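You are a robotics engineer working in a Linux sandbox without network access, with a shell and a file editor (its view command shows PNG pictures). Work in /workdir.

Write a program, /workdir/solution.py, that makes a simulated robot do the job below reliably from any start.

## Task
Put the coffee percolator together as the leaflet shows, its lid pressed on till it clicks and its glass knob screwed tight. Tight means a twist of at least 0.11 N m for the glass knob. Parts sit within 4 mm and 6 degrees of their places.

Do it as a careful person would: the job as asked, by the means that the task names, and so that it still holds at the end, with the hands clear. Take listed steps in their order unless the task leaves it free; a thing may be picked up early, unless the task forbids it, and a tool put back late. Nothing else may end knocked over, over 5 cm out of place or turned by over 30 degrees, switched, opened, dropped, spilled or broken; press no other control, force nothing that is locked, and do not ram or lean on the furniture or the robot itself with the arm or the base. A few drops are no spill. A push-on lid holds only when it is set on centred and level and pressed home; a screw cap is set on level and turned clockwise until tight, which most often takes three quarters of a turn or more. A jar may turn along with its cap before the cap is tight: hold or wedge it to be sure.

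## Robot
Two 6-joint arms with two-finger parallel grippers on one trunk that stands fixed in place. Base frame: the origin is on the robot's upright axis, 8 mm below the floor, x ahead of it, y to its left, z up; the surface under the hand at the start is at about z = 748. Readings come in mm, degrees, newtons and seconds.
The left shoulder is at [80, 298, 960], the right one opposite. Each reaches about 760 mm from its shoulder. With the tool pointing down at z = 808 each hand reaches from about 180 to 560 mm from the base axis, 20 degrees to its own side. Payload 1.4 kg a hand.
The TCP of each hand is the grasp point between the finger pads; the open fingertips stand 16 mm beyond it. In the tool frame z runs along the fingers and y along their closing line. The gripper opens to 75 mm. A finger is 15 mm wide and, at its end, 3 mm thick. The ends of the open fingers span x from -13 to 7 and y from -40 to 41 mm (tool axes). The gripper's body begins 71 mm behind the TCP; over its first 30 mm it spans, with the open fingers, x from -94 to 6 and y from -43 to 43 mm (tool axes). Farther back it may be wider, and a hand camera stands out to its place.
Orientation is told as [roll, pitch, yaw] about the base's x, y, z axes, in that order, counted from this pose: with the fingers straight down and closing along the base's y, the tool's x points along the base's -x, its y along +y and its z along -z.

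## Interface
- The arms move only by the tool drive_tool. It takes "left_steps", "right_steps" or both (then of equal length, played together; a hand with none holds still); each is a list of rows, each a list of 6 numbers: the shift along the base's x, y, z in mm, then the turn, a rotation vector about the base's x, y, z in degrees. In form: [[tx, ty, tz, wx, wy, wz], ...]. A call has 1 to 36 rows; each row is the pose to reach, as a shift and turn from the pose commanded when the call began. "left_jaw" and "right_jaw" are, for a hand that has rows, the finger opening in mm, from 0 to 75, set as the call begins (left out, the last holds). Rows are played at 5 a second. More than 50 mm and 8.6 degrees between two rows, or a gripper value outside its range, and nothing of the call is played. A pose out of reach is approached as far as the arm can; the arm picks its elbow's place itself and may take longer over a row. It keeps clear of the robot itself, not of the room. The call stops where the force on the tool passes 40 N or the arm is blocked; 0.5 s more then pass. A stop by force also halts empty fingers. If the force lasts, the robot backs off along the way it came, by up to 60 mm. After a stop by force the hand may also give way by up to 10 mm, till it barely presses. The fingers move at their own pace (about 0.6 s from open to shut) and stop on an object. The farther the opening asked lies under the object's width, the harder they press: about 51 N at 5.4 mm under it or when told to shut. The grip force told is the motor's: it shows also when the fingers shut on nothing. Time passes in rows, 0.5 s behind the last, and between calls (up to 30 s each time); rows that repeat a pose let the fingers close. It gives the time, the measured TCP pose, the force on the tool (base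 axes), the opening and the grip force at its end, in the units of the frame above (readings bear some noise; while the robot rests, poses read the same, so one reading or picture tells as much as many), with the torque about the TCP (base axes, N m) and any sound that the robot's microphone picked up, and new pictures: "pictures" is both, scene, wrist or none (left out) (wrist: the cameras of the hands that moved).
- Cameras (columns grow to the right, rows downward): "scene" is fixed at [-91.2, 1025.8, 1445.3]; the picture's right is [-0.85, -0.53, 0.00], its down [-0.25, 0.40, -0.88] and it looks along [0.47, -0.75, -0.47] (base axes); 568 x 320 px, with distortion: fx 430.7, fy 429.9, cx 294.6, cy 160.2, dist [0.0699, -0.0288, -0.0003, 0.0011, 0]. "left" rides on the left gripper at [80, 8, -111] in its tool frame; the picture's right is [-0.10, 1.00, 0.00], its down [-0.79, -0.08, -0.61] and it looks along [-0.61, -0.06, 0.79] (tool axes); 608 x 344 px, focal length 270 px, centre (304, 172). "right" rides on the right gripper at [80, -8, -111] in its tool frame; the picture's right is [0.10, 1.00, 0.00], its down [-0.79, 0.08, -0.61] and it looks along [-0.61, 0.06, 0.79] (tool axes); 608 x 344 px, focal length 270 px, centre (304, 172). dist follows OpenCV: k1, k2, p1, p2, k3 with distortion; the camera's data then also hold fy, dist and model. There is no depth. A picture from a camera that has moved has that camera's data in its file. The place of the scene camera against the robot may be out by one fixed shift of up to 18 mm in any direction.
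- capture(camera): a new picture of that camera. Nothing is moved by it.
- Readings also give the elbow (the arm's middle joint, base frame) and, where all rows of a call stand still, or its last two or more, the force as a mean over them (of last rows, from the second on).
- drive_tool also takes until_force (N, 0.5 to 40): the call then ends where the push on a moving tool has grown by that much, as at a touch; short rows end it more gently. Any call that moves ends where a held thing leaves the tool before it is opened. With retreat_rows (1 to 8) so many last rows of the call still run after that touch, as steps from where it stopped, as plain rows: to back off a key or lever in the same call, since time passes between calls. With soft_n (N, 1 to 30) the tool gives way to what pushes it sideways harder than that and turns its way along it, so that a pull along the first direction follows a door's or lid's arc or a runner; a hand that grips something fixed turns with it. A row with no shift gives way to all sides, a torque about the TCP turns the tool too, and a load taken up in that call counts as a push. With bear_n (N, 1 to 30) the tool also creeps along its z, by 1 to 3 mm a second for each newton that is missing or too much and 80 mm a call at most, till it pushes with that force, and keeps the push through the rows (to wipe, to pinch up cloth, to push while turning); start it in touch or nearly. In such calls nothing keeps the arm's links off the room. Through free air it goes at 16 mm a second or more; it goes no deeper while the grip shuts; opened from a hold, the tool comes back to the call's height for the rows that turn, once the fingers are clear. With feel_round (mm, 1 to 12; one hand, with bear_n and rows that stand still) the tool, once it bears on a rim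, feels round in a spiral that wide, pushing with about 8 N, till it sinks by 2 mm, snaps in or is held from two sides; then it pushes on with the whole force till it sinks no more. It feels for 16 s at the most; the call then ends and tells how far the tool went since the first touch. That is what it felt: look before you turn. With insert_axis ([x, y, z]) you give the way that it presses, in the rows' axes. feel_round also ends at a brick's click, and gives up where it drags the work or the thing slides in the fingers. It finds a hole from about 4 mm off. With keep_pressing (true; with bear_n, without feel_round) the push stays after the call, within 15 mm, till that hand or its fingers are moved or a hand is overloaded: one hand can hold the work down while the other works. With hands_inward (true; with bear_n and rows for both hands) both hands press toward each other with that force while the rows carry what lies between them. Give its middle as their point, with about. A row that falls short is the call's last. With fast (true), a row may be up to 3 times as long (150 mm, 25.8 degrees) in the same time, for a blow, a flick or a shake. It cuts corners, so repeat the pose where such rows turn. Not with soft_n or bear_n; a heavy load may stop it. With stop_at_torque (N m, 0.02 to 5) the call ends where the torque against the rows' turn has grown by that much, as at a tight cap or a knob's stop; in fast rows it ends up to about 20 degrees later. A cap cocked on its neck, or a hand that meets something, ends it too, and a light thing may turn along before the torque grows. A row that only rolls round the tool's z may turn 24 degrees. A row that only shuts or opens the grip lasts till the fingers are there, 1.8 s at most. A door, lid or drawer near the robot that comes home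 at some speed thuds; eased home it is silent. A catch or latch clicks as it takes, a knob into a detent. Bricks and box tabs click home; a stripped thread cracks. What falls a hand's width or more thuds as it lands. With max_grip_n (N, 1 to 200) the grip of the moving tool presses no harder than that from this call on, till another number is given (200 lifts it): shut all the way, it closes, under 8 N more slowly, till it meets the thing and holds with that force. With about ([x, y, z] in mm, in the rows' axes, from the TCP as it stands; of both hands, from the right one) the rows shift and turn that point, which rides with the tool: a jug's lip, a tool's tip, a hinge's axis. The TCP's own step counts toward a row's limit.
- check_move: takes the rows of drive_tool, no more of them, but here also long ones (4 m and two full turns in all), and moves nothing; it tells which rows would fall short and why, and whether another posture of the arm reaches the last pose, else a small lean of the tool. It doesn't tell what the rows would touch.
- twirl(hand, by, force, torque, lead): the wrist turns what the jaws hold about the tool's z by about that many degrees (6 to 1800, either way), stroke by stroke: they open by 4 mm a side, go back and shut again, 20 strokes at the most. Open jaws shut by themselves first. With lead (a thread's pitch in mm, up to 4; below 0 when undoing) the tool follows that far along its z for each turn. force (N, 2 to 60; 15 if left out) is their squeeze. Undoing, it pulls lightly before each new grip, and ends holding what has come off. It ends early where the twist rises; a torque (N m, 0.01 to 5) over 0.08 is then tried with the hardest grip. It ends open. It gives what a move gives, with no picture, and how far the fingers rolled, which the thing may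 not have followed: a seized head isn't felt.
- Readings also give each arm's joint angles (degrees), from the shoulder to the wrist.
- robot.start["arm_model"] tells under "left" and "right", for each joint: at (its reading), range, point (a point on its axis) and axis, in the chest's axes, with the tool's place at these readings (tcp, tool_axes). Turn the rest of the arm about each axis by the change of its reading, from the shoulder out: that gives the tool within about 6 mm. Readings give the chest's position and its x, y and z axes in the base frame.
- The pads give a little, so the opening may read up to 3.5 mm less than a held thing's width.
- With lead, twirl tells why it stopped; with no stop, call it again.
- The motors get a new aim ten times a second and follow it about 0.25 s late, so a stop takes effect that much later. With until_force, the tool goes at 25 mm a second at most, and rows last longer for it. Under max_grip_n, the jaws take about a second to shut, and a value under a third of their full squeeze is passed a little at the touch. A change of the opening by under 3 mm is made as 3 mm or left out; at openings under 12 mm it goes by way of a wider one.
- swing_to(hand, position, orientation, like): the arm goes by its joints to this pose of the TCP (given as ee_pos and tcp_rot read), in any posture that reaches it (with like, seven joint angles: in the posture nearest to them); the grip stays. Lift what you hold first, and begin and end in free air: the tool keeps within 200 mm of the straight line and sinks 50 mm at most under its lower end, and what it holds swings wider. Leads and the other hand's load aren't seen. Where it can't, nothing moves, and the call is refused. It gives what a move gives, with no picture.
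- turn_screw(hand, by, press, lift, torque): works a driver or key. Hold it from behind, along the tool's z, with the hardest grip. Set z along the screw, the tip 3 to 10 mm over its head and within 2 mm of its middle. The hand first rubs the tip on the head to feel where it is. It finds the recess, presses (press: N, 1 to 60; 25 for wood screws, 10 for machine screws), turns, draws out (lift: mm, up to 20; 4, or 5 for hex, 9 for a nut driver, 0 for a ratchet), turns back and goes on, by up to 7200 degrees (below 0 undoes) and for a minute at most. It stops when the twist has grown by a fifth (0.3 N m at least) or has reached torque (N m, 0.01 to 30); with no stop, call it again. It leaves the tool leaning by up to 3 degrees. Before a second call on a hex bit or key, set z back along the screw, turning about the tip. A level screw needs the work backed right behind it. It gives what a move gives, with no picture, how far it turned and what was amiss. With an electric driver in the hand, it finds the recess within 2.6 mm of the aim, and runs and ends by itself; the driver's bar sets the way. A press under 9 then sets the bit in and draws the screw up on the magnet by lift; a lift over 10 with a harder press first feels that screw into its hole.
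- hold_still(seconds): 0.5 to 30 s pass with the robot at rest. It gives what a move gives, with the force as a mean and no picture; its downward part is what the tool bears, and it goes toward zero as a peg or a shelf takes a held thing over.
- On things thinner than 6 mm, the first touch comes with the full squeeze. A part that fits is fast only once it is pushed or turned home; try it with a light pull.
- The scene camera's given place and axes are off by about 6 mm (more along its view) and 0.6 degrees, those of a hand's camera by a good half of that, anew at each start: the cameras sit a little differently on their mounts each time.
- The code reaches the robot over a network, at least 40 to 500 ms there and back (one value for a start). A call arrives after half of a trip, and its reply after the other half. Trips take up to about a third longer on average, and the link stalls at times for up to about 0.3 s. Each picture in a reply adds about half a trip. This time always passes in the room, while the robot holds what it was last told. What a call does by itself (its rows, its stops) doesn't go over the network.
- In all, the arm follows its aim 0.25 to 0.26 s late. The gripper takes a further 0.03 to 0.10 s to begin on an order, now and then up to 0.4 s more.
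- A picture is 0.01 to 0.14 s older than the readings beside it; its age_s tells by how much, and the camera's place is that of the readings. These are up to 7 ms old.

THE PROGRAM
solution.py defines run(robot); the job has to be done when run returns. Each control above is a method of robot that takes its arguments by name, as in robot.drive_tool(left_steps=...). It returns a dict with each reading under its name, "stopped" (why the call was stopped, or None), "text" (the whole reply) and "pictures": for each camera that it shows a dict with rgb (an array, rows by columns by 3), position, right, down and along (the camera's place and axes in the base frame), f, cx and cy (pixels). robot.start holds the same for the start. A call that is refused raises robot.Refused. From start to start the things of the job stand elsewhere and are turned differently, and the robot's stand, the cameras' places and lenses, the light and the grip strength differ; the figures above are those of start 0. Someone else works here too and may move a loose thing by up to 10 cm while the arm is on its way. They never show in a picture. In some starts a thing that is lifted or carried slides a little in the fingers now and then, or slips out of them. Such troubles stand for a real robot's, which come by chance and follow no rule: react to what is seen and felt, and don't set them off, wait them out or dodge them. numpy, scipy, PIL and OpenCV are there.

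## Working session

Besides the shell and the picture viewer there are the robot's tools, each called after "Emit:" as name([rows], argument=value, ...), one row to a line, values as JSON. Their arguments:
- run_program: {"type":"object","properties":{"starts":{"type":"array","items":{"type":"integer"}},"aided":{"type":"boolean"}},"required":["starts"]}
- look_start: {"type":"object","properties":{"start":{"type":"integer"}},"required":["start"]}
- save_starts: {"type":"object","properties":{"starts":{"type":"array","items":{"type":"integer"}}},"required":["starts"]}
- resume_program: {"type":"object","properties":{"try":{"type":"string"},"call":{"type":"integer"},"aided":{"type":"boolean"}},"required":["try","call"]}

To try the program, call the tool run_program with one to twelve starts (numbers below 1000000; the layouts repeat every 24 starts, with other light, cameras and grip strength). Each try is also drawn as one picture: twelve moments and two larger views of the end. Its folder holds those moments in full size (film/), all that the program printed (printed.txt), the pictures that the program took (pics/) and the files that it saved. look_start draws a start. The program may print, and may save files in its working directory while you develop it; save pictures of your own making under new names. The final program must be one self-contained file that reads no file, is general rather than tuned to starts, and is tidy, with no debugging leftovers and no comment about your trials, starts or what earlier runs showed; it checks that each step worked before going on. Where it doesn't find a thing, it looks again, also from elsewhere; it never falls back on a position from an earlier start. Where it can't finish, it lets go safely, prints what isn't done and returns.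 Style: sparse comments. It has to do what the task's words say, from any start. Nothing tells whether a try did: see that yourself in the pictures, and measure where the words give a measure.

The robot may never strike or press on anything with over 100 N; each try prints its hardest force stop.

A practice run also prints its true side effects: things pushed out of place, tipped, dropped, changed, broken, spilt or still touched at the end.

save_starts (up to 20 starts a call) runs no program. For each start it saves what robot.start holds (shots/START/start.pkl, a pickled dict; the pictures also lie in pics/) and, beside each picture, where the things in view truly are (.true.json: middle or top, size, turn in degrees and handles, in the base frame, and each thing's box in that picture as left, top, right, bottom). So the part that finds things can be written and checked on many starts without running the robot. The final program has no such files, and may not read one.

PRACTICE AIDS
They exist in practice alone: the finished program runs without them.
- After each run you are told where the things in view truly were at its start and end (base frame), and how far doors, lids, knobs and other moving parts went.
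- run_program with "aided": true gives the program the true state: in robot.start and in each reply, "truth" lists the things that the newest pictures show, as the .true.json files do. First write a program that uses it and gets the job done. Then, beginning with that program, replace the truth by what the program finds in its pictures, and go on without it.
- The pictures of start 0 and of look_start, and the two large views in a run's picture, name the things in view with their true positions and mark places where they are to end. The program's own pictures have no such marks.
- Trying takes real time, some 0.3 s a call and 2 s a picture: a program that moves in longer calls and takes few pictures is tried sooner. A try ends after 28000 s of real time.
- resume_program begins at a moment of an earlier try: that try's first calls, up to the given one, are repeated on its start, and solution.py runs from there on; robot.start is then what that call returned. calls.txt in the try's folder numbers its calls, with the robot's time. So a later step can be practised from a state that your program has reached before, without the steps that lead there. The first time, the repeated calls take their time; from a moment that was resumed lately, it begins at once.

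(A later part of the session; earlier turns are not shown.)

View /workdir/pics/wr.png

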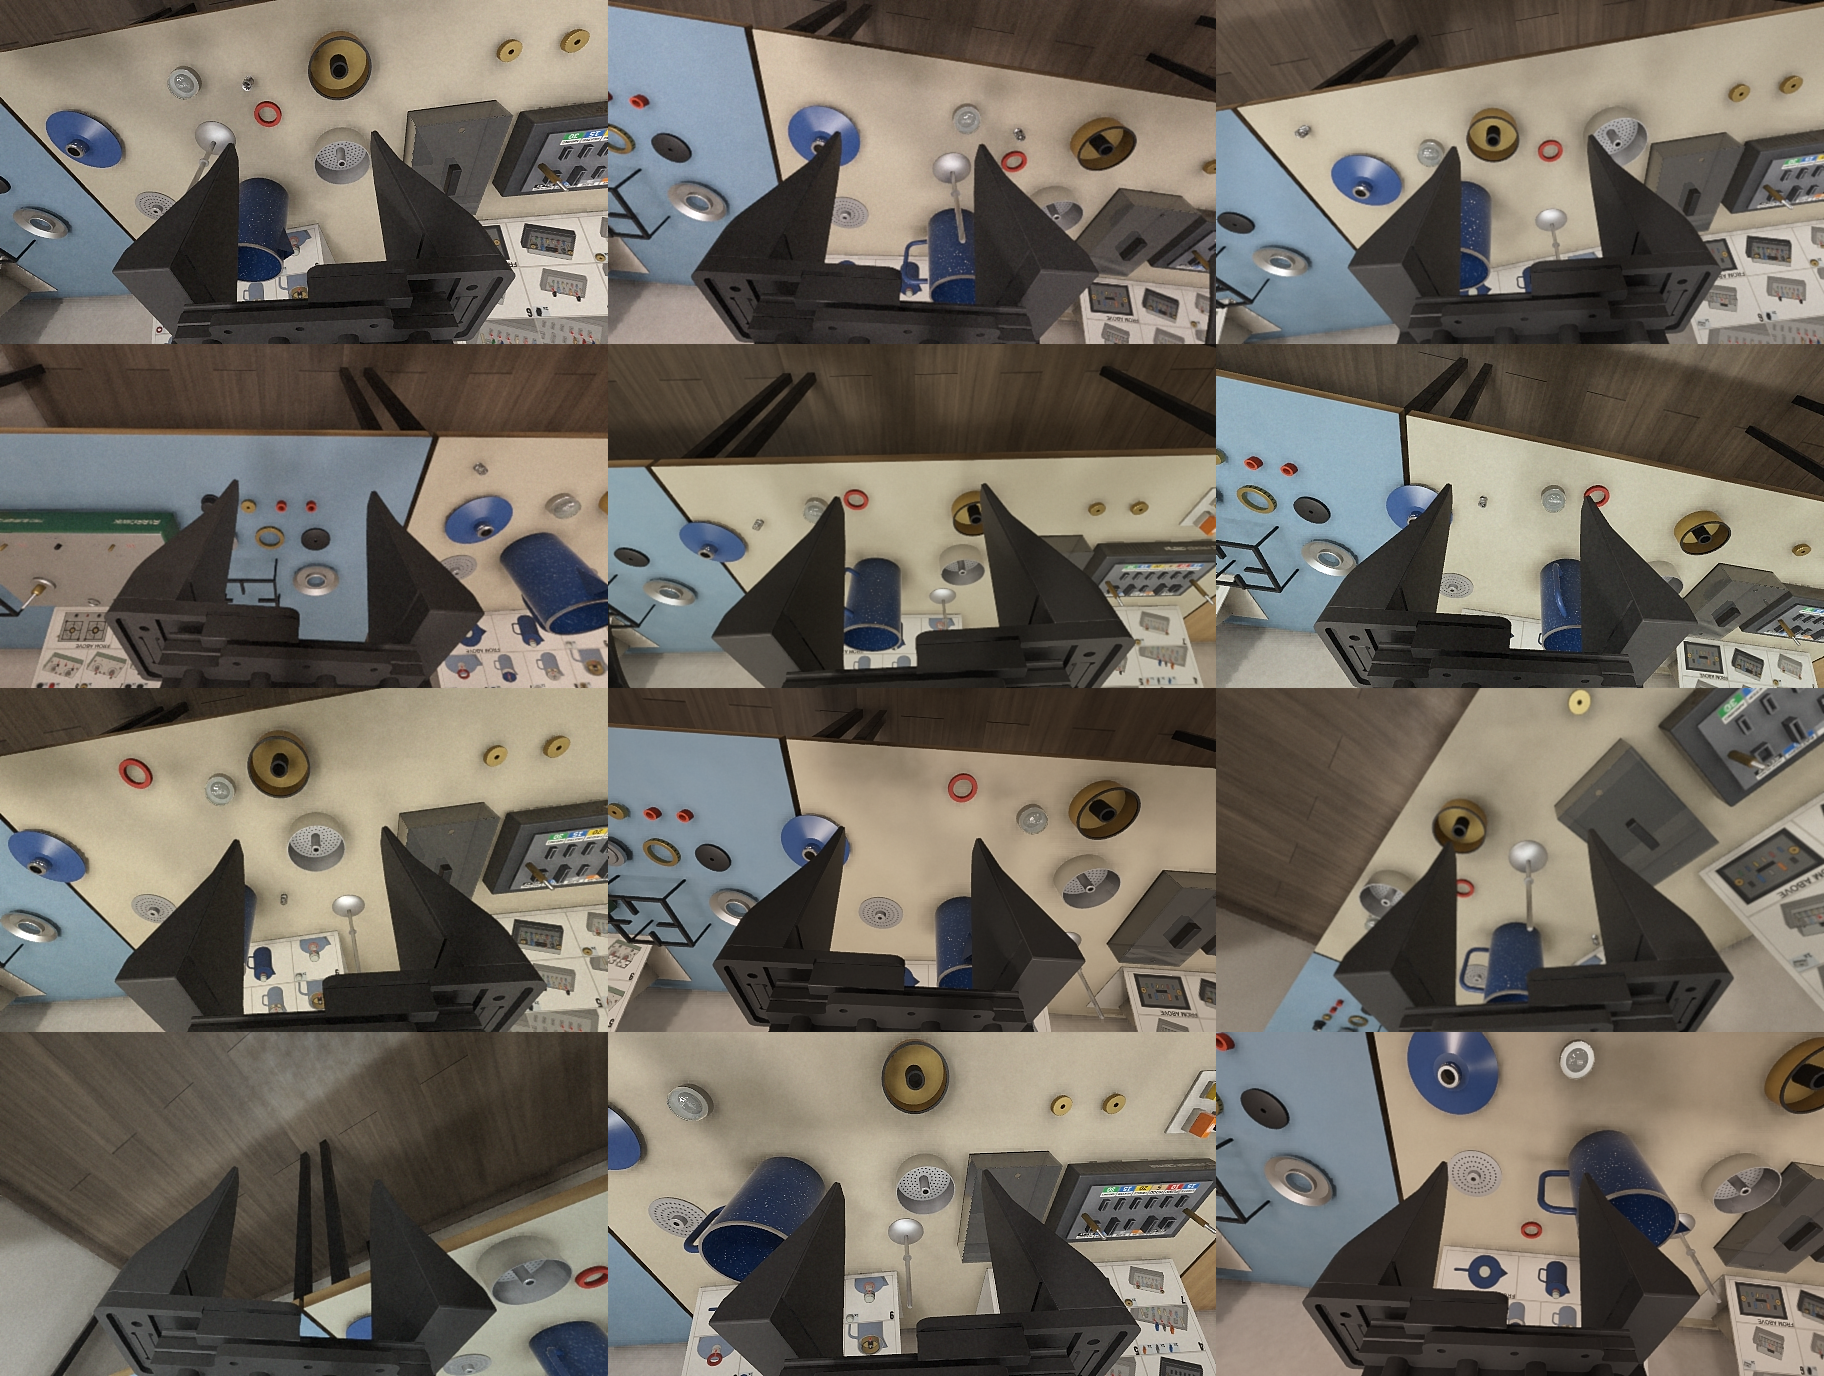

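```bash
cd /workdir; cat > kin.py <<'E'
import numpy as np
from scipy.spatial.transform import Rotation as Rot
R0=np.diag([-1.,1.,-1.])
def rv(v): return Rot.from_rotvec(v,degrees=True).as_matrix()
def rpy2R(r): return Rot.from_euler('xyz',r,degrees=True).as_matrix()@R0
def R2rpy(R): return Rot.from_matrix(R@R0).as_euler('xyz',degrees=True)
class Kin:
    def __init__(s,m,chest):
        s.at=np.array(m['at']);s.rng=np.array(m['range']);s.pt=np.array(m['point'])+chest;s.ax=np.array(m['axis'])
        s.tcp=np.array(m['tcp'])+chest;s.R=np.array(m['tool_axes']).T
    def fk(s,q,jac=False):
        R=np.eye(3);t=np.zeros(3);A=[];P=[]
        for i in range(7):
            a=R@s.ax[i];p=R@s.pt[i]+t;A.append(a);P.append(p)
            Q=rv(a*(q[i]-s.at[i]));R=Q@R;t=Q@(t-p)+p
        x=R@s.tcp+t
        if jac:
            A=np.array(A);P=np.array(P)
            return x,R@s.R,np.vstack([np.cross(A,x-P).T*np.pi/180,A.T]),P
        return x,R@s.R
E
python3 -c "
import pickle,numpy as np
from kin import *
np.set_printoptions(precision=2,suppress=True,linewidth=150)
for s in [0,1,9,16]:
    d=pickle.load(open(f'shots/{s}/start.pkl','rb'))
    print(d['chest position'],d['chest axes'])
    for h in ['left','right']:
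        k=Kin(d['arm_model'][h],np.array([0,0,960.]))
        x,R,J,P=k.fk([0,0,0,90,90,90,0],True)
        if s<2: print(h,x,R,P,J[3:].T,sep='\n')
        p=d['pictures'][h];Rt=rpy2R(d[h+'_tcp_rot'])
        print(Rt.T@(p['position']-d[h+'_ee_pos']),Rt.T@p['right'],Rt.T@p['down'],Rt.T@p['along'])
"

```

```text
[0.2, 0.1, 960.0] [[1.0, 0.0, 0.0], [0.0, 1.0, 0.0], [0.0, 0.0, 1.0]]
left
[ 281.    300.   1043.69]
[[-1. -0.  0.]
 [ 0.  1.  0.]
 [ 0. -0. -1.]]
[[  60.    300.    919.1 ]
 [  80.03  299.98  960.  ]
 [  80.03  299.98  960.  ]
 [  79.97  299.93 1223.96]
 [ 325.    299.98 1284.04]
 [ 364.47  299.97 1209.96]
 [ 325.04  300.03 1174.73]]
[[ 0.  0. -1.]
 [-0.  1.  0.]
 [ 0.  0.  0.]
 [-0.  1.  0.]
 [-0.  1.  0.]
 [ 1.  0. -0.]
 [-0. -0.  1.]]
[  79.27    6.52 -110.56] [-0.1  1.  -0. ] [-0.79 -0.08 -0.61] [-0.61 -0.06  0.79]
right
[ 281.01 -300.05 1043.77]
[[-1.  0.  0.]
 [ 0.  1. -0.]
 [-0. -0. -1.]]
[[  60.   -300.    919.1 ]
 [  80.   -299.97  960.  ]
 [  80.   -299.97  960.  ]
 [  79.98 -300.02 1223.99]
 [ 325.   -299.95 1284.07]
 [ 364.43 -299.99 1210.06]
 [ 324.96 -299.99 1174.76]]
[[ 0.  0.  1.]
 [-0.  1.  0.]
 [ 0.  0.  0.]
 [-0.  1.  0.]
 [-0.  1.  0.]
 [-1. -0. -0.]
 [ 0. -0. -1.]]
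[  79.78   -7.08 -109.72] [ 0.1  1.  -0. ] [-0.79  0.08 -0.61] [-0.61  0.06  0.79]
[-0.1, -0.1, 960.1] [[1.0, 0.0, 0.0], [0.0, 1.0, 0.0], [0.0, 0.0, 1.0]]
left
[ 280.97  300.01 1043.69]
[[-1.  0.  0.]
 [ 0.  1.  0.]
 [-0.  0. -1.]]
[[  60.    300.    919.1 ]
 [  80.02  299.99  960.  ]
 [  80.02  299.99  960.  ]
 [  79.99  299.94 1224.03]
 [ 324.96  299.92 1283.98]
 [ 364.51  300.04 1210.02]
 [ 324.99  300.01 1174.67]]
[[ 0.  0. -1.]
 [-0.  1.  0.]
 [ 0.  0.  0.]
 [-0.  1. -0.]
 [-0.  1.  0.]
 [ 1.  0.  0.]
 [-0. -0.  1.]]
[  79.35    6.69 -110.65] [-0.1  1.   0. ] [-0.79 -0.08 -0.61] [-0.61 -0.06  0.79]
right
[ 281.04 -299.96 1043.74]
[[-1.  0.  0.]
 [-0.  1.  0.]
 [-0.  0. -1.]]
[[  60.   -300.    919.1 ]
 [  79.94 -299.97  960.  ]
 [  79.94 -299.97  960.  ]
 [  79.98 -299.99 1223.96]
 [ 325.01 -300.04 1284.04]
 [ 364.52 -300.06 1209.99]
 [ 324.99 -300.02 1174.73]]
[[ 0.  0.  1.]
 [ 0.  1.  0.]
 [ 0.  0.  0.]
 [ 0.  1. -0.]
 [ 0.  1. -0.]
 [-1.  0. -0.]
 [ 0.  0. -1.]]
[  79.67   -7.5  -109.84] [ 0.1  1.  -0. ] [-0.79  0.08 -0.61] [-0.61  0.06  0.79]
[0.1, 0.0, 960.2] [[1.0, 0.0, 0.0], [0.0, 1.0, 0.0], [0.0, 0.0, 1.0]]
[  79.74    6.56 -110.87] [-0.1  1.   0. ] [-0.79 -0.08 -0.61] [-0.61 -0.06  0.79]
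[  79.86   -7.28 -110.2 ] [ 0.1  1.  -0. ] [-0.79  0.08 -0.61] [-0.61  0.06  0.79]
[-0.0, -0.1, 960.2] [[1.0, 0.0004, 0.0], [-0.0004, 1.0, 0.0], [0.0, 0.0, 1.0]]
[  79.55    6.63 -110.77] [-0.1  1.   0. ] [-0.79 -0.08 -0.61] [-0.61 -0.06  0.79]
[  79.69   -7.16 -109.64] [ 0.1  1.  -0. ] [-0.79  0.08 -0.61] [-0.61  0.06  0.79]
```

```bash
cd /workdir; mkdir -p src; cat > src/x0.py <<'E'
import pickle, os, time, sys
import numpy as np
from scipy.spatial.transform import Rotation as Rot
R0=np.diag([-1.,1.,-1.])
def rv(v): return Rot.from_rotvec(v,degrees=True).as_matrix()
def rlog(R): return Rot.from_matrix(R).as_rotvec(degrees=True)
def rpy2R(r): return Rot.from_euler('xyz',r,degrees=True).as_matrix()@R0
def tool(head,pitch): return rv([0,0,head])@rv([0,-pitch,0])@R0
LOG=[]
def run(robot):
    np.set_printoptions(precision=1,suppress=True,linewidth=150)
    print(os.getcwd(),sys.version)
    last=robot.start
    T={t['name']:t for t in last['truth']}
    print(T.keys())
    cmd={h:(np.array(last[h+'_ee_pos']),rpy2R(last[h+'_tcp_rot'])) for h in['left','right']}
    def go(h,p,R,pic='none',jaw=None,speed=30):
        nonlocal last
        p0,Q=cmd[h];d=np.array(p)-p0;w=rlog(R@Q.T)
        n=int(max(2,np.ceil(np.linalg.norm(d)/speed),np.ceil(np.linalg.norm(w)/7)))
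        rows=[list(np.r_[d,w]*(i+1)/n) for i in range(n)];rows+=[rows[-1]]*2
        kw={h+'_steps':rows,'pictures':pic}
        if jaw is not None: kw[h+'_jaw']=jaw
        t=time.time()
        last=robot.drive_tool(**kw);cmd[h]=(np.array(p,float),R)
        print(h,np.array(p,float),'err',last[h+'_ee_pos']-np.array(p),rlog(rpy2R(last[h+'_tcp_rot'])@R.T),last[h+'_ft_force'],last['stopped'],round(time.time()-t,1))
        LOG.append((h,p,R,last))
    zt=T['percolator pot']['foot_top_z'][0]
    for h,names in [('left',['mesh filter','coffee basket','pump stem']),('right',['glass knob','percolator lid','spreader plate','seal ring','percolator pot'])]:
        b=np.array([60,300 if h=='left' else -300])
        for n in names:
            c=np.array(T[n]['centre']);top=T[n]['foot_top_z'][1]
            hd=np.degrees(np.arctan2(*(c[:2]-b)[::-1]));u=np.r_[(c[:2]-b)/np.linalg.norm(c[:2]-b),0]
            p=np.r_[c[:2],top]
            go(h,np.r_[c[:2]-u[:2]*30,zt+230],tool(hd,25),'wrist')
            go(h,p+[0,0,35],tool(hd,20),'wrist')
            if n in('mesh filter','coffee basket','glass knob','percolator lid','spreader plate','percolator pot'):
                go(h,p+u*40+[0,0,35],tool(hd,-5),'wrist')
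            go(h,np.r_[c[:2]-u[:2]*30,zt+230],tool(hd,25))
        go(h,[300,b[1],1010],tool(0,10),'both')
    print(last['text']);print({k:v for k,v in last.items() if k not in('text','pictures')})
    pickle.dump(LOG,open('log.pkl','wb'))
E
cp src/x0.py solution.py
```

```text
(no output)
```

Emit:
run_program(starts=[21], aided=true)

```text
start 21: the program ran to its end; ended at 74 s after 32 calls; force stops 0; side effects: none; picture: runs/004_start21/film.png
truly, at the start (base frame, mm): percolator pot middle [430.0, -136.0, 807.0], turned -89.0 degrees; pump stem middle [551.0, 56.0, 811.0], turned -46.0 degrees; stem spring middle [588.0, -86.0, 742.0], turned 110.0 degrees; coffee basket middle [434.0, 93.0, 752.0], turned 77.0 degrees; mesh filter middle [275.0, 85.0, 749.0], turned 164.0 degrees; spreader plate middle [477.0, -326.0, 739.0], turned 2.0 degrees; seal ring middle [593.0, -215.0, 736.0], turned -27.0 degrees; percolator lid middle [315.0, -349.0, 751.0], turned 165.0 degrees; glass knob middle [287.0, -197.0, 748.0], turned -79.0 degrees; cover thumb nut middle [328.0, 286.0, 738.0], turned -93.0 degrees; panel cover middle [500.0, 223.0, 764.0], turned -3.0 degrees; cover thumb nut middle [332.0, 361.0, 738.0], turned -93.0 degrees
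truly, at the end (base frame, mm): percolator pot middle [472.0, -115.0, 807.0], turned -88.0 degrees; pump stem middle [551.0, 54.0, 811.0], turned -64.0 degrees; stem spring middle [588.0, -86.0, 742.0], turned 110.0 degrees; coffee basket middle [434.0, 93.0, 752.0], turned 77.0 degrees; mesh filter middle [275.0, 85.0, 749.0], turned 164.0 degrees; spreader plate middle [477.0, -326.0, 739.0], turned 2.0 degrees; seal ring middle [593.0, -215.0, 736.0], turned -27.0 degrees; percolator lid middle [315.0, -349.0, 751.0], turned 165.0 degrees; glass knob middle [287.0, -197.0, 748.0], turned -79.0 degrees; cover thumb nut middle [328.0, 286.0, 738.0], turned -93.0 degrees; cover thumb nut middle [332.0, 361.0, 738.0], turned -93.0 degrees; panel cover middle [500.0, 223.0, 764.0], turned -3.0 degrees; fuse panel middle [505.0, 443.0, 783.0], turned -93.0 degrees; spares holder middle [346.0, 561.0, 742.0], turned -93.0 degrees; large burner cap middle [397.0, -625.0, 736.0], turned -93.0 degrees
03, -0.07, -0.07], 'right_opening': 75.0, 'right_grasp_force': 0.0, 'right_joint angles': [0.1, -10.1, 0.0, 107.6, 68.8, 90.1, 0.4], 'right_elbow': [34.0, -300.0, 1219.9], "right joints allow a turn about the tool's z of": [120.0, -120.0], 'chest position': [-0.1, 0.0, 960.2], 'chest axes': [[1.0, 0.0, 0.0], [0.0, 1.0, 0.0], [0.0, 0.0, 1.0]], 'truth': [{'name': 'percolator pot', 'centre': [472.0, -115.0, 807.0], 'size': [186.0, 112.0, 150.0], 'yaw': -88.0, 'tilt': 0, 'foot_top_z': [732.0, 882.0]}, {'name': 'pump stem', 'centre': [551.0, 54.0, 811.0], 'size': [68.0, 68.0, 157.0], 'yaw': -64.0, 'tilt': 0, 'foot_top_z': [732.0, 889.0]}, {'name': 'stem spring', 'centre': [588.0, -86.0, 742.0], 'size': [15.0, 15.0, 20.0], 'yaw': 110.0, 'tilt': 0, 'foot_top_z': [732.0, 752.0]}, {'name':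 'coffee basket', 'centre': [434.0, 93.0, 752.0], 'size': [90.0, 90.0, 40.0], 'yaw': 77.0, 'tilt': 0, 'foot_top_z': [732.0, 772.0]}, {'name': 'mesh filter', 'centre': [275.0, 85.0, 749.0], 'size': [79.0, 79.0, 33.0], 'yaw': 164.0, 'tilt': 0, 'foot_top_z': [732.0, 765.0]}, {'name': 'spreader plate', 'centre': [477.0, -326.0, 739.0], 'size': [92.0, 92.0, 14.0], 'yaw': 2.0, 'tilt': 0, 'foot_top_z': [732.0, 746.0]}, {'name': 'seal ring', 'centre': [593.0, -215.0, 736.0], 'size': [42.0, 42.0, 8.0], 'yaw': -27.0, 'tilt': 0, 'foot_top_z': [732.0, 740.0]}, {'name': 'percolator lid', 'centre': [315.0, -349.0, 751.0], 'size': [114.0, 114.0, 38.0], 'yaw': 165.0, 'tilt': 0, 'foot_top_z': [732.0, 770.0]}, {'name': 'glass knob', 'centre': [287.0, -197.0, 748.0], 'size': [41.0, 41.0, 31.0], 'yaw': -79.0, 'tilt': 0, 'foot_top_z': [732.0, 763.0]}, {'name': 'cover thumb nut', 'centre': [328.0, 286.0, 738.0], 'size': [26.0, 26.0, 12.0], 'yaw': -93.0, 'tilt': 0, 'foot_top_z': [732.0, 744.0]}, {'name': 'cover thumb nut', 'centre': [332.0, 361.0, 738.0], 'size': [26.0, 26.0, 12.0], 'yaw': -93.0, 'tilt': 0, 'foot_top_z': [732.0, 744.0]}, {'name': 'panel cover', 'centre': [500.0, 223.0, 764.0], 'size': [205.0, 125.0, 63.0], 'yaw': -3.0, 'tilt': 0, 'foot_top_z': [732.0, 795.0]}, {'name': 'fuse panel', 'centre': [505.0, 443.0, 783.0], 'size': [240.0, 150.0, 102.0], 'yaw': -93.0, 'tilt': 0, 'foot_top_z': [732.0, 834.0]}, {'name': 'spares holder', 'centre': [346.0, 561.0, 742.0], 'size': [190.0, 88.0, 19.0], 'yaw': -93.0, 'tilt': 0, 'foot_top_z': [732.0, 751.0]}, {'name': 'large burner cap', 'centre': [397.0, -625.0, 736.0], 'size': [58.0, 58.0, 8.0], 'yaw': -93.0, 'tilt': 0, 'foot_top_z': [732.0, 740.0]}]}
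```

```bash
cd /workdir; ls runs/004_start21 runs/004_start21/pics | tr '\n' ' '; head -c 5200 runs/004_start21/printed.txt; head -5 runs/004_start21/calls.txt | cut -c1-300
```

```text
runs/004_start21: calls.txt film film.png log.pkl pics printed.txt solution.py  runs/004_start21/pics: 000_left.json 000_left.png 000_right.json 000_right.png 000_scene.json 000_scene.png 001_left.json 001_left.png 002_left.json 002_left.png 004_left.json 004_left.png 006_left.json 006_left.png 008_left.json 008_left.png 009_left.json 009_left.png 012_left.json 012_left.png 013_left.json 013_left.png 015_left.json 015_left.png 015_scene.json 015_scene.png 016_right.json 016_right.png 017_right.json 017_right.png 018_right.json 018_right.png 021_right.json 021_right.png 022_right.json 022_right.png 024_right.json 024_right.png 026_right.json 026_right.png 028_right.json 028_right.png 029_right.json 029_right.png 032_right.json 032_right.png 033_right.json 033_right.png 036_right.json 036_right.png 037_right.json 037_right.png 038_right.json 038_right.png 041_right.json 041_right.png 041_scene.json 041_scene.png /workdir/runs/004_start21 3.13.15 (main, Aug  5 2026, 12:25:43) [GCC 15.3.0]
dict_keys(['percolator pot', 'pump stem', 'stem spring', 'coffee basket', 'mesh filter', 'spreader plate', 'seal ring', 'percolator lid', 'glass knob', 'cover thumb nut', 'panel cover'])
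left [253.8 106.2 962. ] err [-0.1  0.6 -2.4] [1.4 0.7 0.6] [2.0, -3.3, 1.4] None 2.1
left [275.  85. 800.] err [-0.1 -0.5  4.7] [ 0.2 -0.3  0.4] [-0.3, -0.7, 1.4] None 1.8
left [303.3  56.7 800. ] err [ 1.  -0.9  2.6] [-1.2 -1.2  0.1] [-3.5, 2.5, 0.9] None 1.7
left [253.8 106.2 962. ] err [ 5.2 -3.4  1.3] [-0.  -0.8  0.6] [0.7, -2.2, 1.4] None 1.5
left [407.8 107.5 962. ] err [-1.  -1.3  2.2] [ 0.1 -1.2 -1. ] [-4.8, 2.6, -1.8] None 1.7
left [434.  93. 807.] err [-0.2 -1.   9.5] [ 0.3 -0.5 -0.9] [-0.3, -0.2, 1.3] None 1.8
left [469.   73.6 807. ] err [13.6 -5.7 15.5] [-2.5 -4.7 -0.6] [-3.0, 2.5, 2.7] None 1.7
left [407.8 107.5 962. ] err [-2.2  0.1 -6. ] [ 1.1  1.2 -0.2] [2.1, -1.6, 0.9] None 1.8
left [524.1  69.4 962. ] err [-1.3 -4.5  5.7] [-0.4 -1.7 -0.7] [-6.5, 3.6, -2.3] None 1.8
left [551.  56. 924.] err [-6.5  1.4 18.8] [-1.2 -3.6 -0.9] [-3.8, 2.0, -0.5] None 1.1
left [524.1  69.4 962. ] err [-14.3   4.2   9.7] [ 0.2 -0.6 -0.6] [3.8, -2.6, 2.4] None 1.0
left [ 300.  300. 1010.] err [ 0.3  4.9 13. ] [ 0.6 -2.7  0.4] [2.1, -0.9, 2.3] None 2.5
right [ 259.7 -209.4  962. ] err [-1.6  0.1  1.7] [ 0.6  1.4 -1.2] [2.4, 0.0, 1.6] None 1.7
right [ 287. -197.  798.] err [0.1 1.2 4. ] [ 0.6  0.3 -0.7] [-0.1, 0.2, 2.2] None 1.9
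right [ 323.4 -180.5  798. ] err [23.7 13.1 14.3] [ 3.2 -6.8 -0.7] [-3.7, -3.3, 8.8] None 1.8
right [ 259.7 -209.4  962. ] err [6.2 3.9 4. ] [ 1.2 -1.  -0.2] [1.6, -0.6, 1.0] None 1.8
right [ 285.5 -343.3  962. ] err [-5.2  3.8 -4.8] [0.2 0.8 0. ] [-1.0, 1.6, -2.2] None 1.8
right [ 315. -349.  805.] err [2.1 2.1 6.2] [-0.1  0.  -0.2] [0.6, 0.2, 1.7] None 1.9
right [ 354.3 -356.5  805. ] err [1.7 2.8 1.8] [-0.8 -1.3 -0.2] [-3.3, 1.2, -0.1] None 1.8
right [ 285.5 -343.3  962. ] err [10.1 -0.2  6.4] [-0.3 -2.  -0.3] [1.4, 0.1, 0.2] None 1.5
right [ 447.1 -324.1  962. ] err [-9.7 -2.6 -0.8] [ 0.2  0.6 -1.2] [-4.3, -0.1, -2.7] None 1.7
right [ 477. -326.  781.] err [-2.7 -3.7  7.6] [ 0.1  0.1 -1.3] [-0.7, 0.1, 1.2] None 2.0
right [ 516.9 -328.5  781. ] err [ 5.4 -4.4  8. ] [-0.5 -2.1 -1.1] [-7.3, 0.9, 0.5] None 1.5
right [ 447.1 -324.1  962. ] err [-3.1 -3.1 -3.6] [ 0.2  1.5 -1.1] [3.5, -0.5, 1.1] None 1.6
right [ 563.4 -219.7  962. ] err [-0.2  0.3  5.4] [ 0.5 -1.4 -0.6] [-8.0, -1.2, -3.1] None 1.9
right [ 593. -215.  775.] err [-8.6 -2.5  2.9] [-0.   1.5 -0.8] [-6.1, -0.9, -0.2] None 2.0
right [ 563.4 -219.7  962. ] err [  3.9  -0.1 -17. ] [ 0.   1.  -0.8] [1.5, -0.3, -0.9] None 1.5
right [ 402.6 -148.2  962. ] err [-0.8 -1.2 -3. ] [-0.6  1.5  0.2] [3.2, 1.6, 1.4] None 1.9
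right [ 430. -136.  917.] err [-11.9  -5.6   0.1] [-0.6  1.6  0.2] [-3.0, -1.5, -0.4] None 1.3
right [ 466.6 -119.8  917. ] err [-1.3 -1.1  3.9] [ 2.6 -6.1  0.2] [-7.0, -3.1, -1.3] None 1.3
right [ 402.6 -148.2  962. ] err [-8.3 -4.5 -2.8] [ 1.1 -2.1  0.2] [3.0, 0.8, 1.4] None 1.5
right [ 300. -300. 1010.] err [-1.2  0.5 -6.5] [-0.  -3.7 -0.3] [1.3, 0.8, -0.4] None 2.1
clock: 73.4
left_ee_pos: [299.1, 305.0, 1023.0]
left_tcp_rot: [0.6, -12.4, 0.2]
left_ft_force: [3.4, -0.4, 1.2]
left_mean force: [2.23, -0.92, 1.61]
left_wrist_torque: [0.02, -0.06, 0.03]
left_opening: 75.0
left_grasp_force: 0.1
left_joint angles: [-0.8, -8.2, 0.0, 101.5, 74.3, 90.5, -0.5]
left_elbow: [42.0, 300.0, 1221.1]
right_ee_pos: [298.8, -299.5, 1003.5]
right_tcp_rot: [0.0, -13.7, -0.3]
right_ft_force: [1.3, 0.8, -0.4]
right_mean force: [1.05, 0.25, -1.11]
right_wrist_torque: [0.03, -0.07, -0.07]
right_opening: 75.0
right_grasp_force: 0.0
right_joint angles: [0.1, -10.1, 0.0, 107.6, 68.8, 90.1, 0.4]
right_elbow: [34.0, -300.0, 1219.9]
right joints allow a turn about the tool's z of: [120.0, -120.0]
chest position: [-0.1, 0.0, 960.2]
chest axes: [[1.0, 0.0, 0.0], [0.0, 1.0, 0.0], [0.0, 0.0, 1.0]]
{'stopped': None, 'clock': 73.4, 'left_ee_pos': [299.1, 305.0, 1023.0], 'left_tcp_rot': [0.6, -12.4, 0.2], 'left_ft_force': [3.4, -0.4, 1.2], 'left_mean force': [2.23, -0.92, 1.61], 'left_wrist_torque': [0.02, -0.06, 0.03], 'left_opening': 75.0, 'left_grasp_force': 0.1, 'left_joint angles': [-0.8, -8.2, 0.0, 101.5, 74.3, 90.5, -0.5], 'left_elbow': [42.0, 300.0, 1221.1], 'right_ee_pos': [298.8, -299.5, 1003.5], 'right_tcp_rot': [0.0, -13.7, -0.3], 'right_ft_force': [1.3, 0.8, -0.4], 'right_mean force': [1.05, 0.25, -1.11], 'right_wrist_torque': [0.03, -0.07, -0.07], 'right_opening': 75.0, 'right_grasp_force':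 0.0, 'right_joint angles': [0.1, -10.1, 0.0, 107.6, 68.8, 90.1, 0.4], 'right_elbow': [34.0, -300.0, 1219.9], "right joints allow a turn about the tool's z of": [120.0, -120.0], 'chest position': [-0.1, 0.0, 960.2], 'chest axes': [[1.0, 0.0, 0.0], [0.0, 1.0, 0.0], [0.0, 0.0, 1.0]], 'truth': [{'name': 'percolator pot', 'centre': [472.0, -115.0, 807.0], 'size': [186.0, 112.0, 150.0], 'yaw': -88.0, 'tilt': 0, 'foot_top_z': [732.0, 882.0]}, {'name': 'pump stem', 'centre': [551.0, 54.0, 811.0], 'size': [68.0, 68.0, 157.0], 'yaw': -64.0, 'tilt': 0, 'foot_top_z': [732.0, 889.0]}, {'name': 'stem spring1 2.6 s drive_tool
2 5.1 s drive_tool
3 7.1 s drive_tool
4 9.6 s drive_tool
5 11.9 s drive_tool
```

View /workdir/runs/004_start21/film.png

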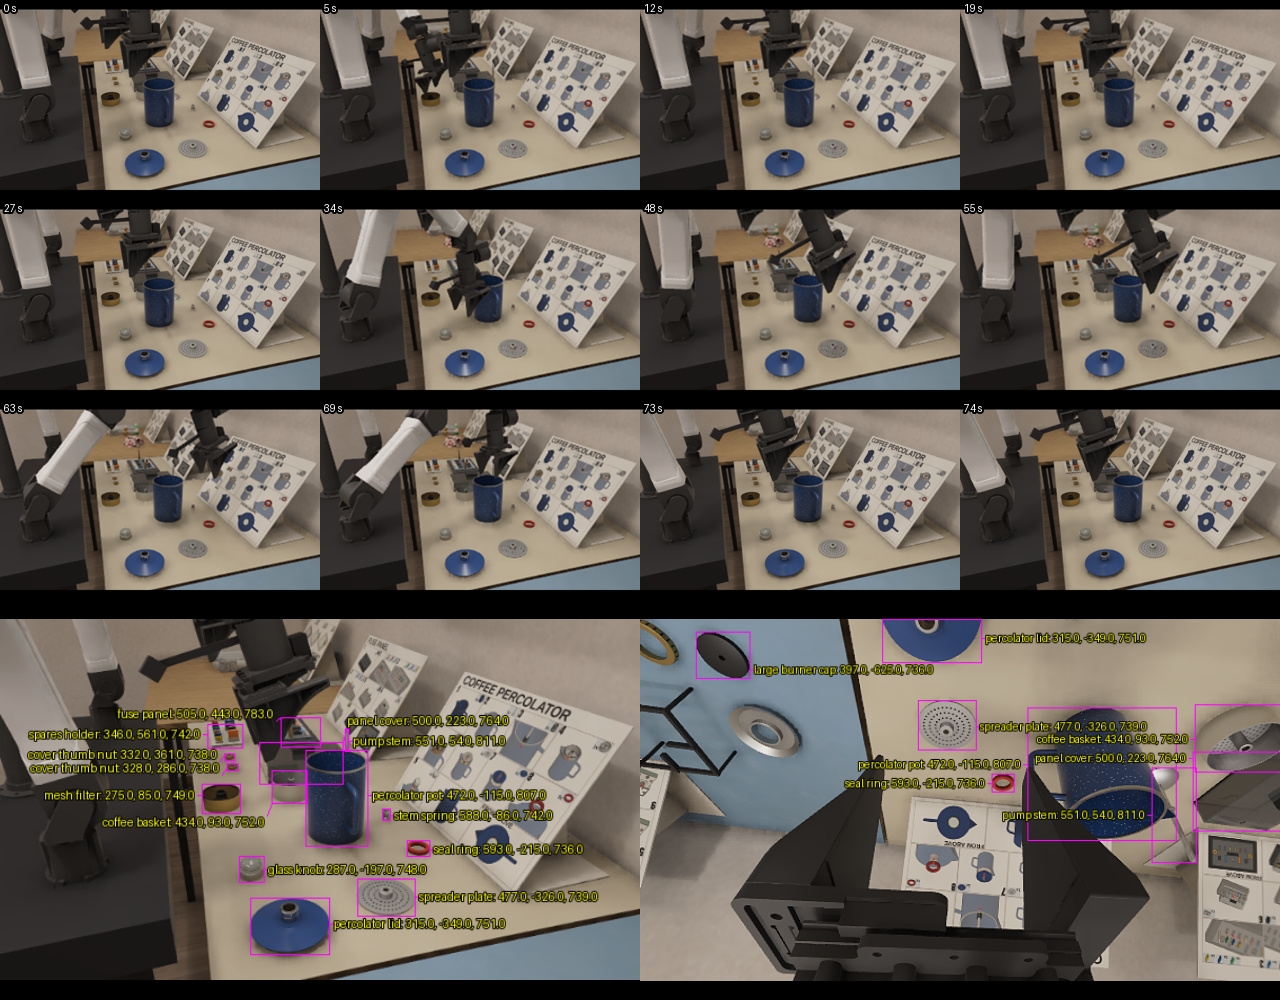

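```bash
cd /workdir; cat > mont.py <<'E'
import cv2,numpy as np
def mont(ims,cols,path,scale=1,labels=None,rgb=True):
    out=[]
    for k,i in enumerate(ims):
        i=np.ascontiguousarray(i[...,::-1] if rgb else i)
        if scale!=1: i=cv2.resize(i,None,fx=scale,fy=scale,interpolation=cv2.INTER_CUBIC if scale>1 else cv2.INTER_AREA)
        if labels is not None: cv2.putText(i,str(labels[k]),(4,14),0,0.45,(0,255,255),1,cv2.LINE_AA)
        out.append(i)
    h=max(i.shape[0] for i in out);w=max(i.shape[1] for i in out)
    out=[cv2.copyMakeBorder(i,0,h-i.shape[0],0,w-i.shape[1],0) for i in out]
    while len(out)%cols: out.append(np.zeros_like(out[0]))
    cv2.imwrite(path,np.vstack([np.hstack(out[r:r+cols]) for r in range(0,len(out),cols)]))
E
python3 -c "
import pickle
from mont import *
L=pickle.load(open('runs/004_start21/log.pkl','rb'))
idx=[1,2,5,6,9,13,14,17,18,21,22,25,27,28,29]
mont([L[i][3]['pictures'][L[i][0]]['rgb'][0:310,150:460] for i in idx],5,'pics/m.png',1.25,idx)
"
```

```text
(no output)
```

View /workdir/pics/m.png

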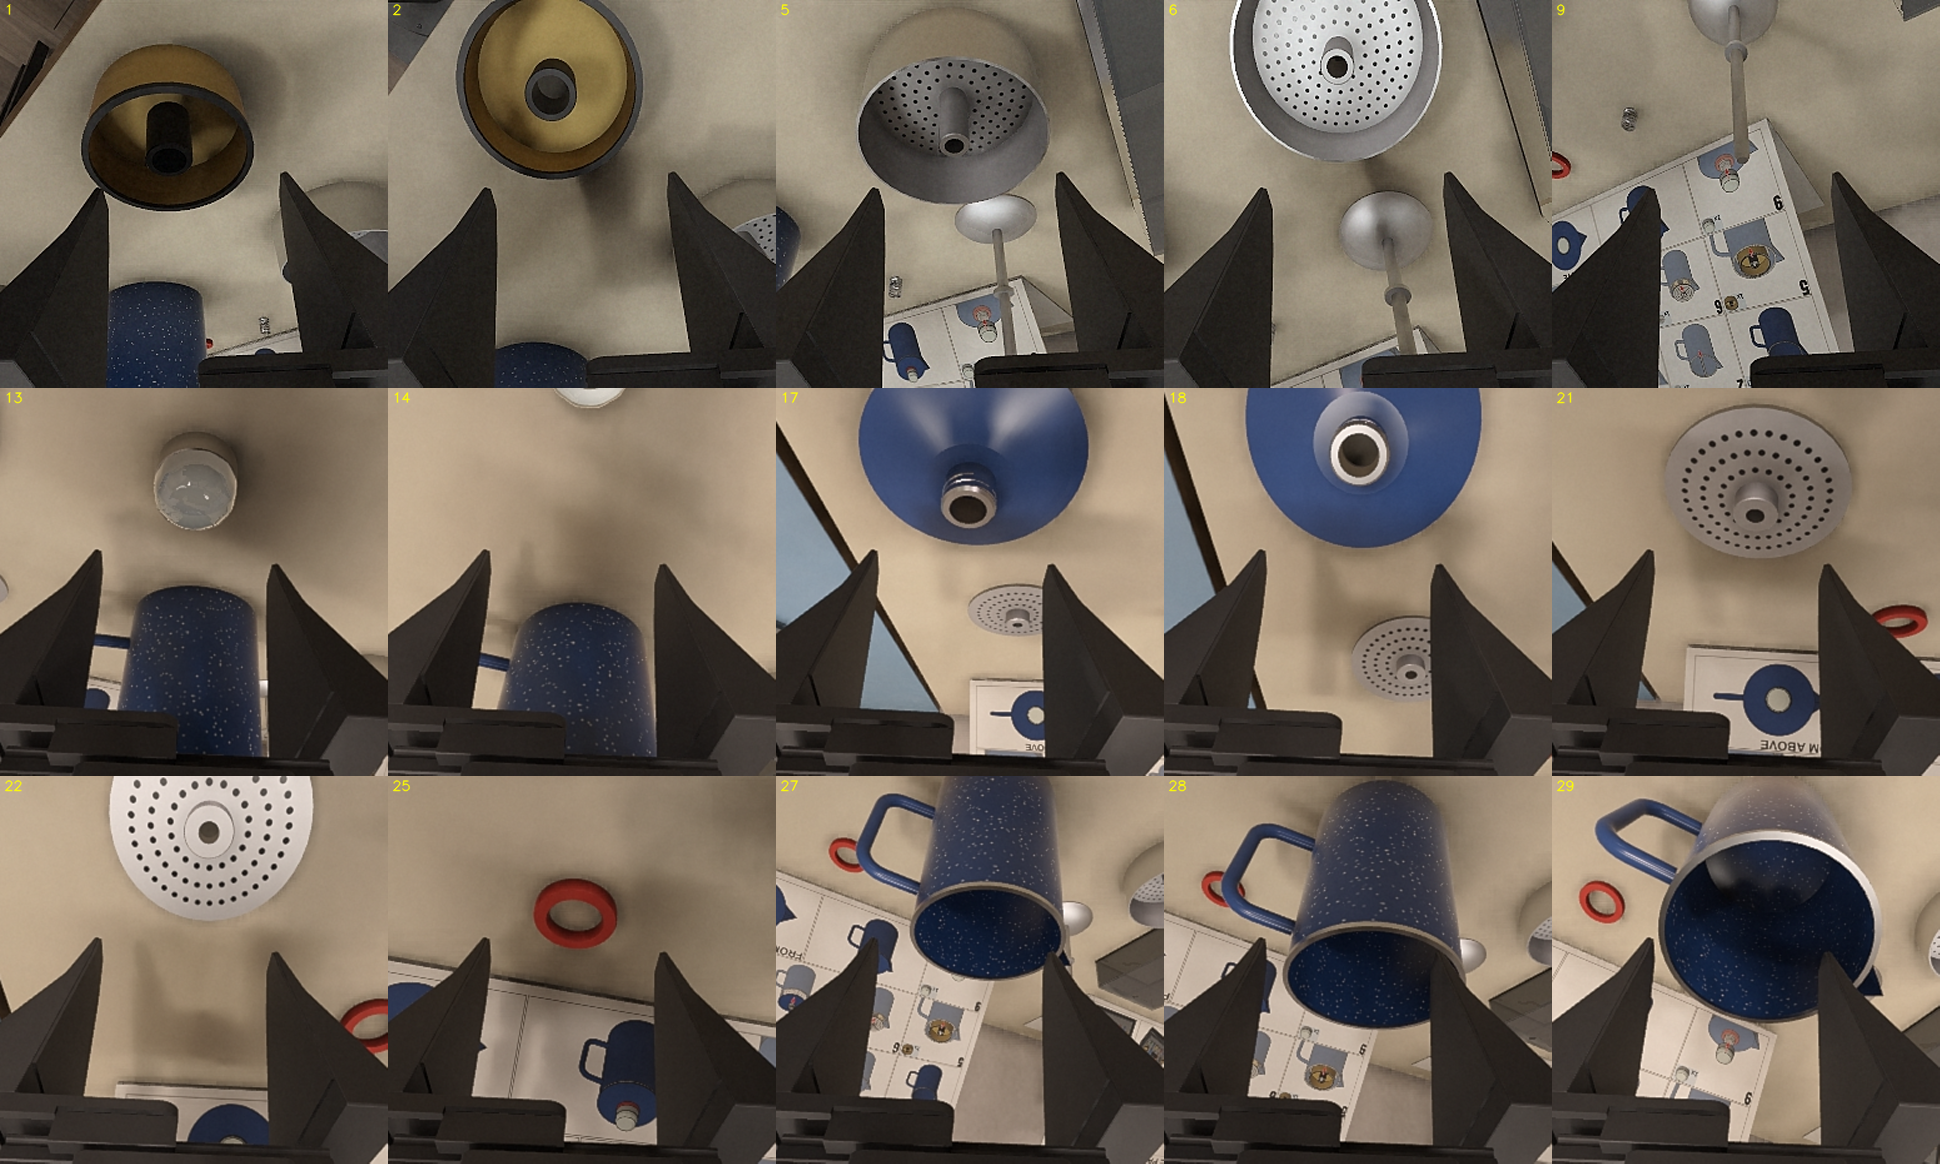

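```bash
cd /workdir; cat > src/k.py <<'E'
import numpy as np
from scipy.spatial.transform import Rotation as Rot
R0=np.diag([-1.,1.,-1.])
def rv(v): return Rot.from_rotvec(v,degrees=True).as_matrix()
def rlog(R): return Rot.from_matrix(R).as_rotvec(degrees=True)
def rpy2R(r): return Rot.from_euler('xyz',r,degrees=True).as_matrix()@R0
def tool(head,pitch): return rv([0,0,head])@rv([0,-pitch,0])@R0
# internal joints: all in right-handed common convention, zero at the pose below
PTS=np.array([[60,0,919.1],[80,0,960],[80,0,1224],[325,0,1284],[325,0,1210],[325,0,1210]],float)
AXS=np.array([[0,0,1],[0,1,0],[0,1,0],[0,1,0],[-1,0,0],[0,0,-1]],float)
TCP=np.array([281,0,1043.7])
def side(h): return 1 if h=='left' else -1
def toq(h,a):
    s=-side(h);return np.array([s*a[0],a[1],a[3]-90,a[4]-90,s*(a[5]-90),s*a[6]])
def fk(h,q,full=False):
    R=np.eye(3);t=np.array([0,300.*side(h),0]);A=[];P=[]
    for i in range(6):
        a=R@AXS[i];p=R@PTS[i]+t;A.append(a);P.append(p)
        Q=rv(a*q[i]);R=Q@R;t=Q@(t-p)+p
    x=R@TCP+t
    if full: return x,R@R0,np.array(A),np.array(P)
    return x,R@R0
def ik(h,p,R):
    W=np.array(p)-44*R[:,0]-166.3*R[:,2]-[60,300*side(h),960]
    q1=np.degrees(np.arctan2(W[1],W[0]));B=rv([0,0,-q1]);M=B@R@R0
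    a,b,c=Rot.from_matrix(M).as_euler('YXZ',degrees=True)
    w=B@W+rv([0,a,0])@[0,0,74]-[20,0,0];d=np.hypot(w[0],w[2]);l1=264;l2=np.hypot(245,60)
    cs=(d*d+l1*l1-l2*l2)/(2*d*l1)
    q2=np.degrees(np.arctan2(w[0],w[2])-np.arccos(np.clip(cs,-1,1)))
    q3=np.degrees(np.arccos(np.clip((d*d-l1*l1-l2*l2)/(2*l1*l2),-1,1))-np.arctan2(245,60))
    return np.array([q1,q2,q3,a-q2-q3,-b,-c]),d
E
python3 -c "
import pickle,sys
sys.path.insert(0,'src')
from k import *
np.set_printoptions(precision=1,suppress=True,linewidth=190)
L=pickle.load(open('runs/004_start21/log.pkl','rb'))
pq=np.zeros(6)
for h,p,R,r in L:
    q=toq(h,r[h+'_joint angles']);qc,d=ik(h,p,R)
    print(h[0],qc-pq,'|',q-qc,'|',fk(h,q)[0]-r[h+'_ee_pos'],round(d),round(qc[3]));pq=qc
"

```

```text
l [-45.  -12.9  31.  -43.1  -0.   -0. ] | [-0.3  1.3 -0.9  1.1 -0.8 -0.7] | [ 0.1 -0.1  0.3] 306 -43
l [ -0.   26.6  13.3 -34.9   0.    0. ] | [-0.4 -0.8 -0.3  1.  -0.7 -0.7] | [-0.3  0.  -0.2] 256 -78
l [  0.   26.6 -40.7  39.2   0.    0. ] | [ 0.  -1.6  1.5 -1.7  0.  -0. ] | [ 0.3 -0.4  0.4] 396 -39
l [  0.  -53.1  27.4  -4.3   0.   -0. ] | [-0.2  0.7 -0.8 -0.6 -0.8 -0.4] | [-0.  -0.3  0.5] 306 -43
l [ 16.   27.  -27.3   0.3   0.    0. ] | [-0.4 -1.   1.  -1.  -0.3  0.8] | [ 0.   0.1 -0.1] 396 -43
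l [  0.   20.6   6.3 -21.8   0.    0. ] | [-0.2 -1.1 -0.5  1.4 -0.2  0.7] | [-0.1  0.4 -0.3] 377 -65
l [ -0.   46.2 -86.2  65.    0.   -0. ] | [ 0.1 -6.   7.3 -6.7 -0.1  0.7] | [ 0.1 -0.3  0.6] 519 0
l [  0.  -66.8  80.  -43.2   0.    0. ] | [-0.3  1.1 -0.4  1.  -0.4 -0. ] | [-0.4 -0.  -0.2] 396 -43
l [  2.5  32.1 -48.9  16.8   0.   -0. ] | [-0.7 -2.1  2.9 -2.5 -0.3  0.3] | [-0.1 -0.4 -0.3] 497 -26
l [ -0.  21. -31.  15.   0.  -0.] | [-0.3 -6.1  7.2 -4.8 -0.3  0.7] | [0.2 0.4 0.2] 529 -11
l [  0. -21.  31. -15.   0.   0.] | [-0.5 -5.3  7.1 -2.2 -0.4  0.2] | [ 0.1 -0.4 -0.1] 497 -26
l [ 26.4 -52.4  57.9   9.5   0.    0. ] | [ 0.8 -2.  -1.2  0.5 -0.5  0.5] | [-0.1  0.3  0. ] 368 -17
r [ 24.4 -19.5  26.6 -22.1   0.    0. ] | [-0.6  0.7 -1.   1.3 -0.8  1. ] | [-0.1  0.  -0.3] 275 -39
r [  0.   29.3  17.8 -42.2   0.    0. ] | [-0.2 -0.7 -0.5  1.2 -0.5  0.7] | [ 0.   0.1 -0.1] 204 -81
r [ -0.   26.9 -36.4  34.5   0.   -0. ] | [ 0.1 -3.4 -0.3 -3.8 -0.2  0.8] | [ 0.2 -0.3  0.3] 342 -46
r [  0.  -56.3  18.6   7.7   0.    0. ] | [-0.2  0.3 -0.7 -1.1 -0.6  0.3] | [-0.2  0.1 -0.3] 275 -39
r [-35.3   2.5  -1.4  -1.1   0.    0. ] | [ 0.8 -0.6  1.3  0.1  0.2  0.7] | [-0.2  0.3 -0.3] 281 -40
r [ -0.   27.5  16.3 -38.7   0.   -0. ] | [ 0.6 -0.9 -0.9  1.9  0.3  0.7] | [-0.4 -0.1 -0. ] 217 -78
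r [  0.   27.2 -36.9  34.7   0.    0. ] | [ 0.7 -1.3  1.1 -1.3  0.5  0.9] | [-0.1 -0.3  0.2] 354 -44
r [  0.  -54.7  20.7   4.    0.   -0. ] | [ 0.5  0.5 -1.2 -1.3  0.3  0.7] | [ 0.2 -0.1 -0.2] 281 -40
r [  7.3  35.2 -31.6  -3.6   0.    0. ] | [-0.4 -1.5  1.9  0.3  0.2  0.8] | [-0.1  0.4 -0.5] 388 -43
r [ -0.   24.1   8.3 -27.4   0.    0. ] | [-0.5 -1.3  0.2  1.2  0.2  0.7] | [-0.2 -0.  -0.2] 362 -71
r [ -0.   36.2 -67.8  56.5   0.   -0. ] | [-0.4 -2.2  2.1 -1.9  0.4  0.7] | [-0.6 -0.  -0.3] 506 -14
r [  0.  -60.3  59.4 -29.1   0.    0. ] | [-0.4  0.7 -0.4  1.2  0.2  0.6] | [-0.1  0.2 -0.1] 388 -43
r [ 12.6  31.  -45.8  14.8   0.   -0. ] | [ 0.  -2.1  2.6 -2.2  0.1  0.7] | [0.  0.3 0.3] 490 -28
r [ -0.   19.9   5.2 -20.1   0.   -0. ] | [-0.2 -1.2  1.3  1.3  0.   0.7] | [0.2 0.2 0.5] 482 -49
r [  0.  -19.9  -5.2  20.1   0.    0. ] | [-0.2  1.9  0.3 -1.3  0.   0.7] | [ 0.1 -0.2 -0. ] 490 -28
r [ 14.8 -33.8  49.2 -15.4   0.   -0. ] | [-0.2  1.2 -1.1  1.5 -0.3 -0.3] | [-0.1  0.1  0.1] 378 -44
r [ 0.  12.3 -6.4 -0.9  0.   0. ] | [-0.1 -1.4  1.6  1.5 -0.2 -0.3] | [-0.1 -0.1  0.3] 397 -45
r [  0.   47.1 -79.6  57.4   0.    0. ] | [ -0.  -15.   26.2 -17.8   0.1  -0.2] | [ 0.   0.  -0.4] 526 13
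r [  0.  -59.4  86.  -56.5   0.    0. ] | [-0.3 -4.   5.9 -4.3 -0.4 -0.3] | [ 0.1 -0.2 -0.3] 378 -44
r [-23.9 -15.3   3.   27.3   0.    0. ] | [ 0.1 -3.9  4.9 -4.7  0.1  0.4] | [-0.2 -0.1  0. ] 368 -17
```

```bash
cd /workdir; cat > src/x1.py <<'E'
import pickle, os, time, sys
LOG=[]
def run(robot):
    np.set_printoptions(precision=2,suppress=True,linewidth=170)
    last=robot.start
    cmd={h:(np.array(last[h+'_ee_pos']),rpy2R(last[h+'_tcp_rot'])) for h in['left','right']}
    def go(tg,pic='none',hold=0,speed=30):
        nonlocal last
        kw={};D={}
        for h,(p,R) in tg.items():
            p0,Q=cmd[h];D[h]=np.r_[np.array(p)-p0,rlog(R@Q.T)]
        n=int(max(max(1,np.ceil(np.linalg.norm(d[:3])/speed),np.ceil(np.linalg.norm(d[3:])/7)) for d in D.values()))
        for h,d in D.items():
            rows=[list(d*(i+1)/n) for i in range(n)];rows+=[rows[-1]]*hold
            kw[h+'_steps']=rows;cmd[h]=(np.array(tg[h][0],float),tg[h][1])
        t=time.time()
        last=robot.drive_tool(pictures=pic,**kw)
        last.pop('truth',None)
        LOG.append((dict(cmd),last,time.time()-t))
    base={'left':([480,250,980],tool(-15,30)),'right':([480,-200,960],tool(25,25))}
    go(base,'wrist')
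    for i in range(3): go(base,hold=10)
    q0={h:ik(h,*base[h])[0] for h in base}
    seq=list(np.arange(1,19)*0.15)+list(2.7-np.arange(1,37)*0.15)+list(-2.7+np.arange(1,19)*0.3)
    sg=np.array([1,1,-1,1,1,1])
    for i,s in enumerate(seq):
        go({h:fk(h,q0[h]+s*sg) for h in base},'wrist' if i%3==2 else 'none')
    for i in range(3): go({h:fk(h,q0[h]+s*sg) for h in base},hold=20)
    pickle.dump(LOG,open('log.pkl','wb'))
E
cat src/k.py src/x1.py > solution.py
```

```text
(no output)
```

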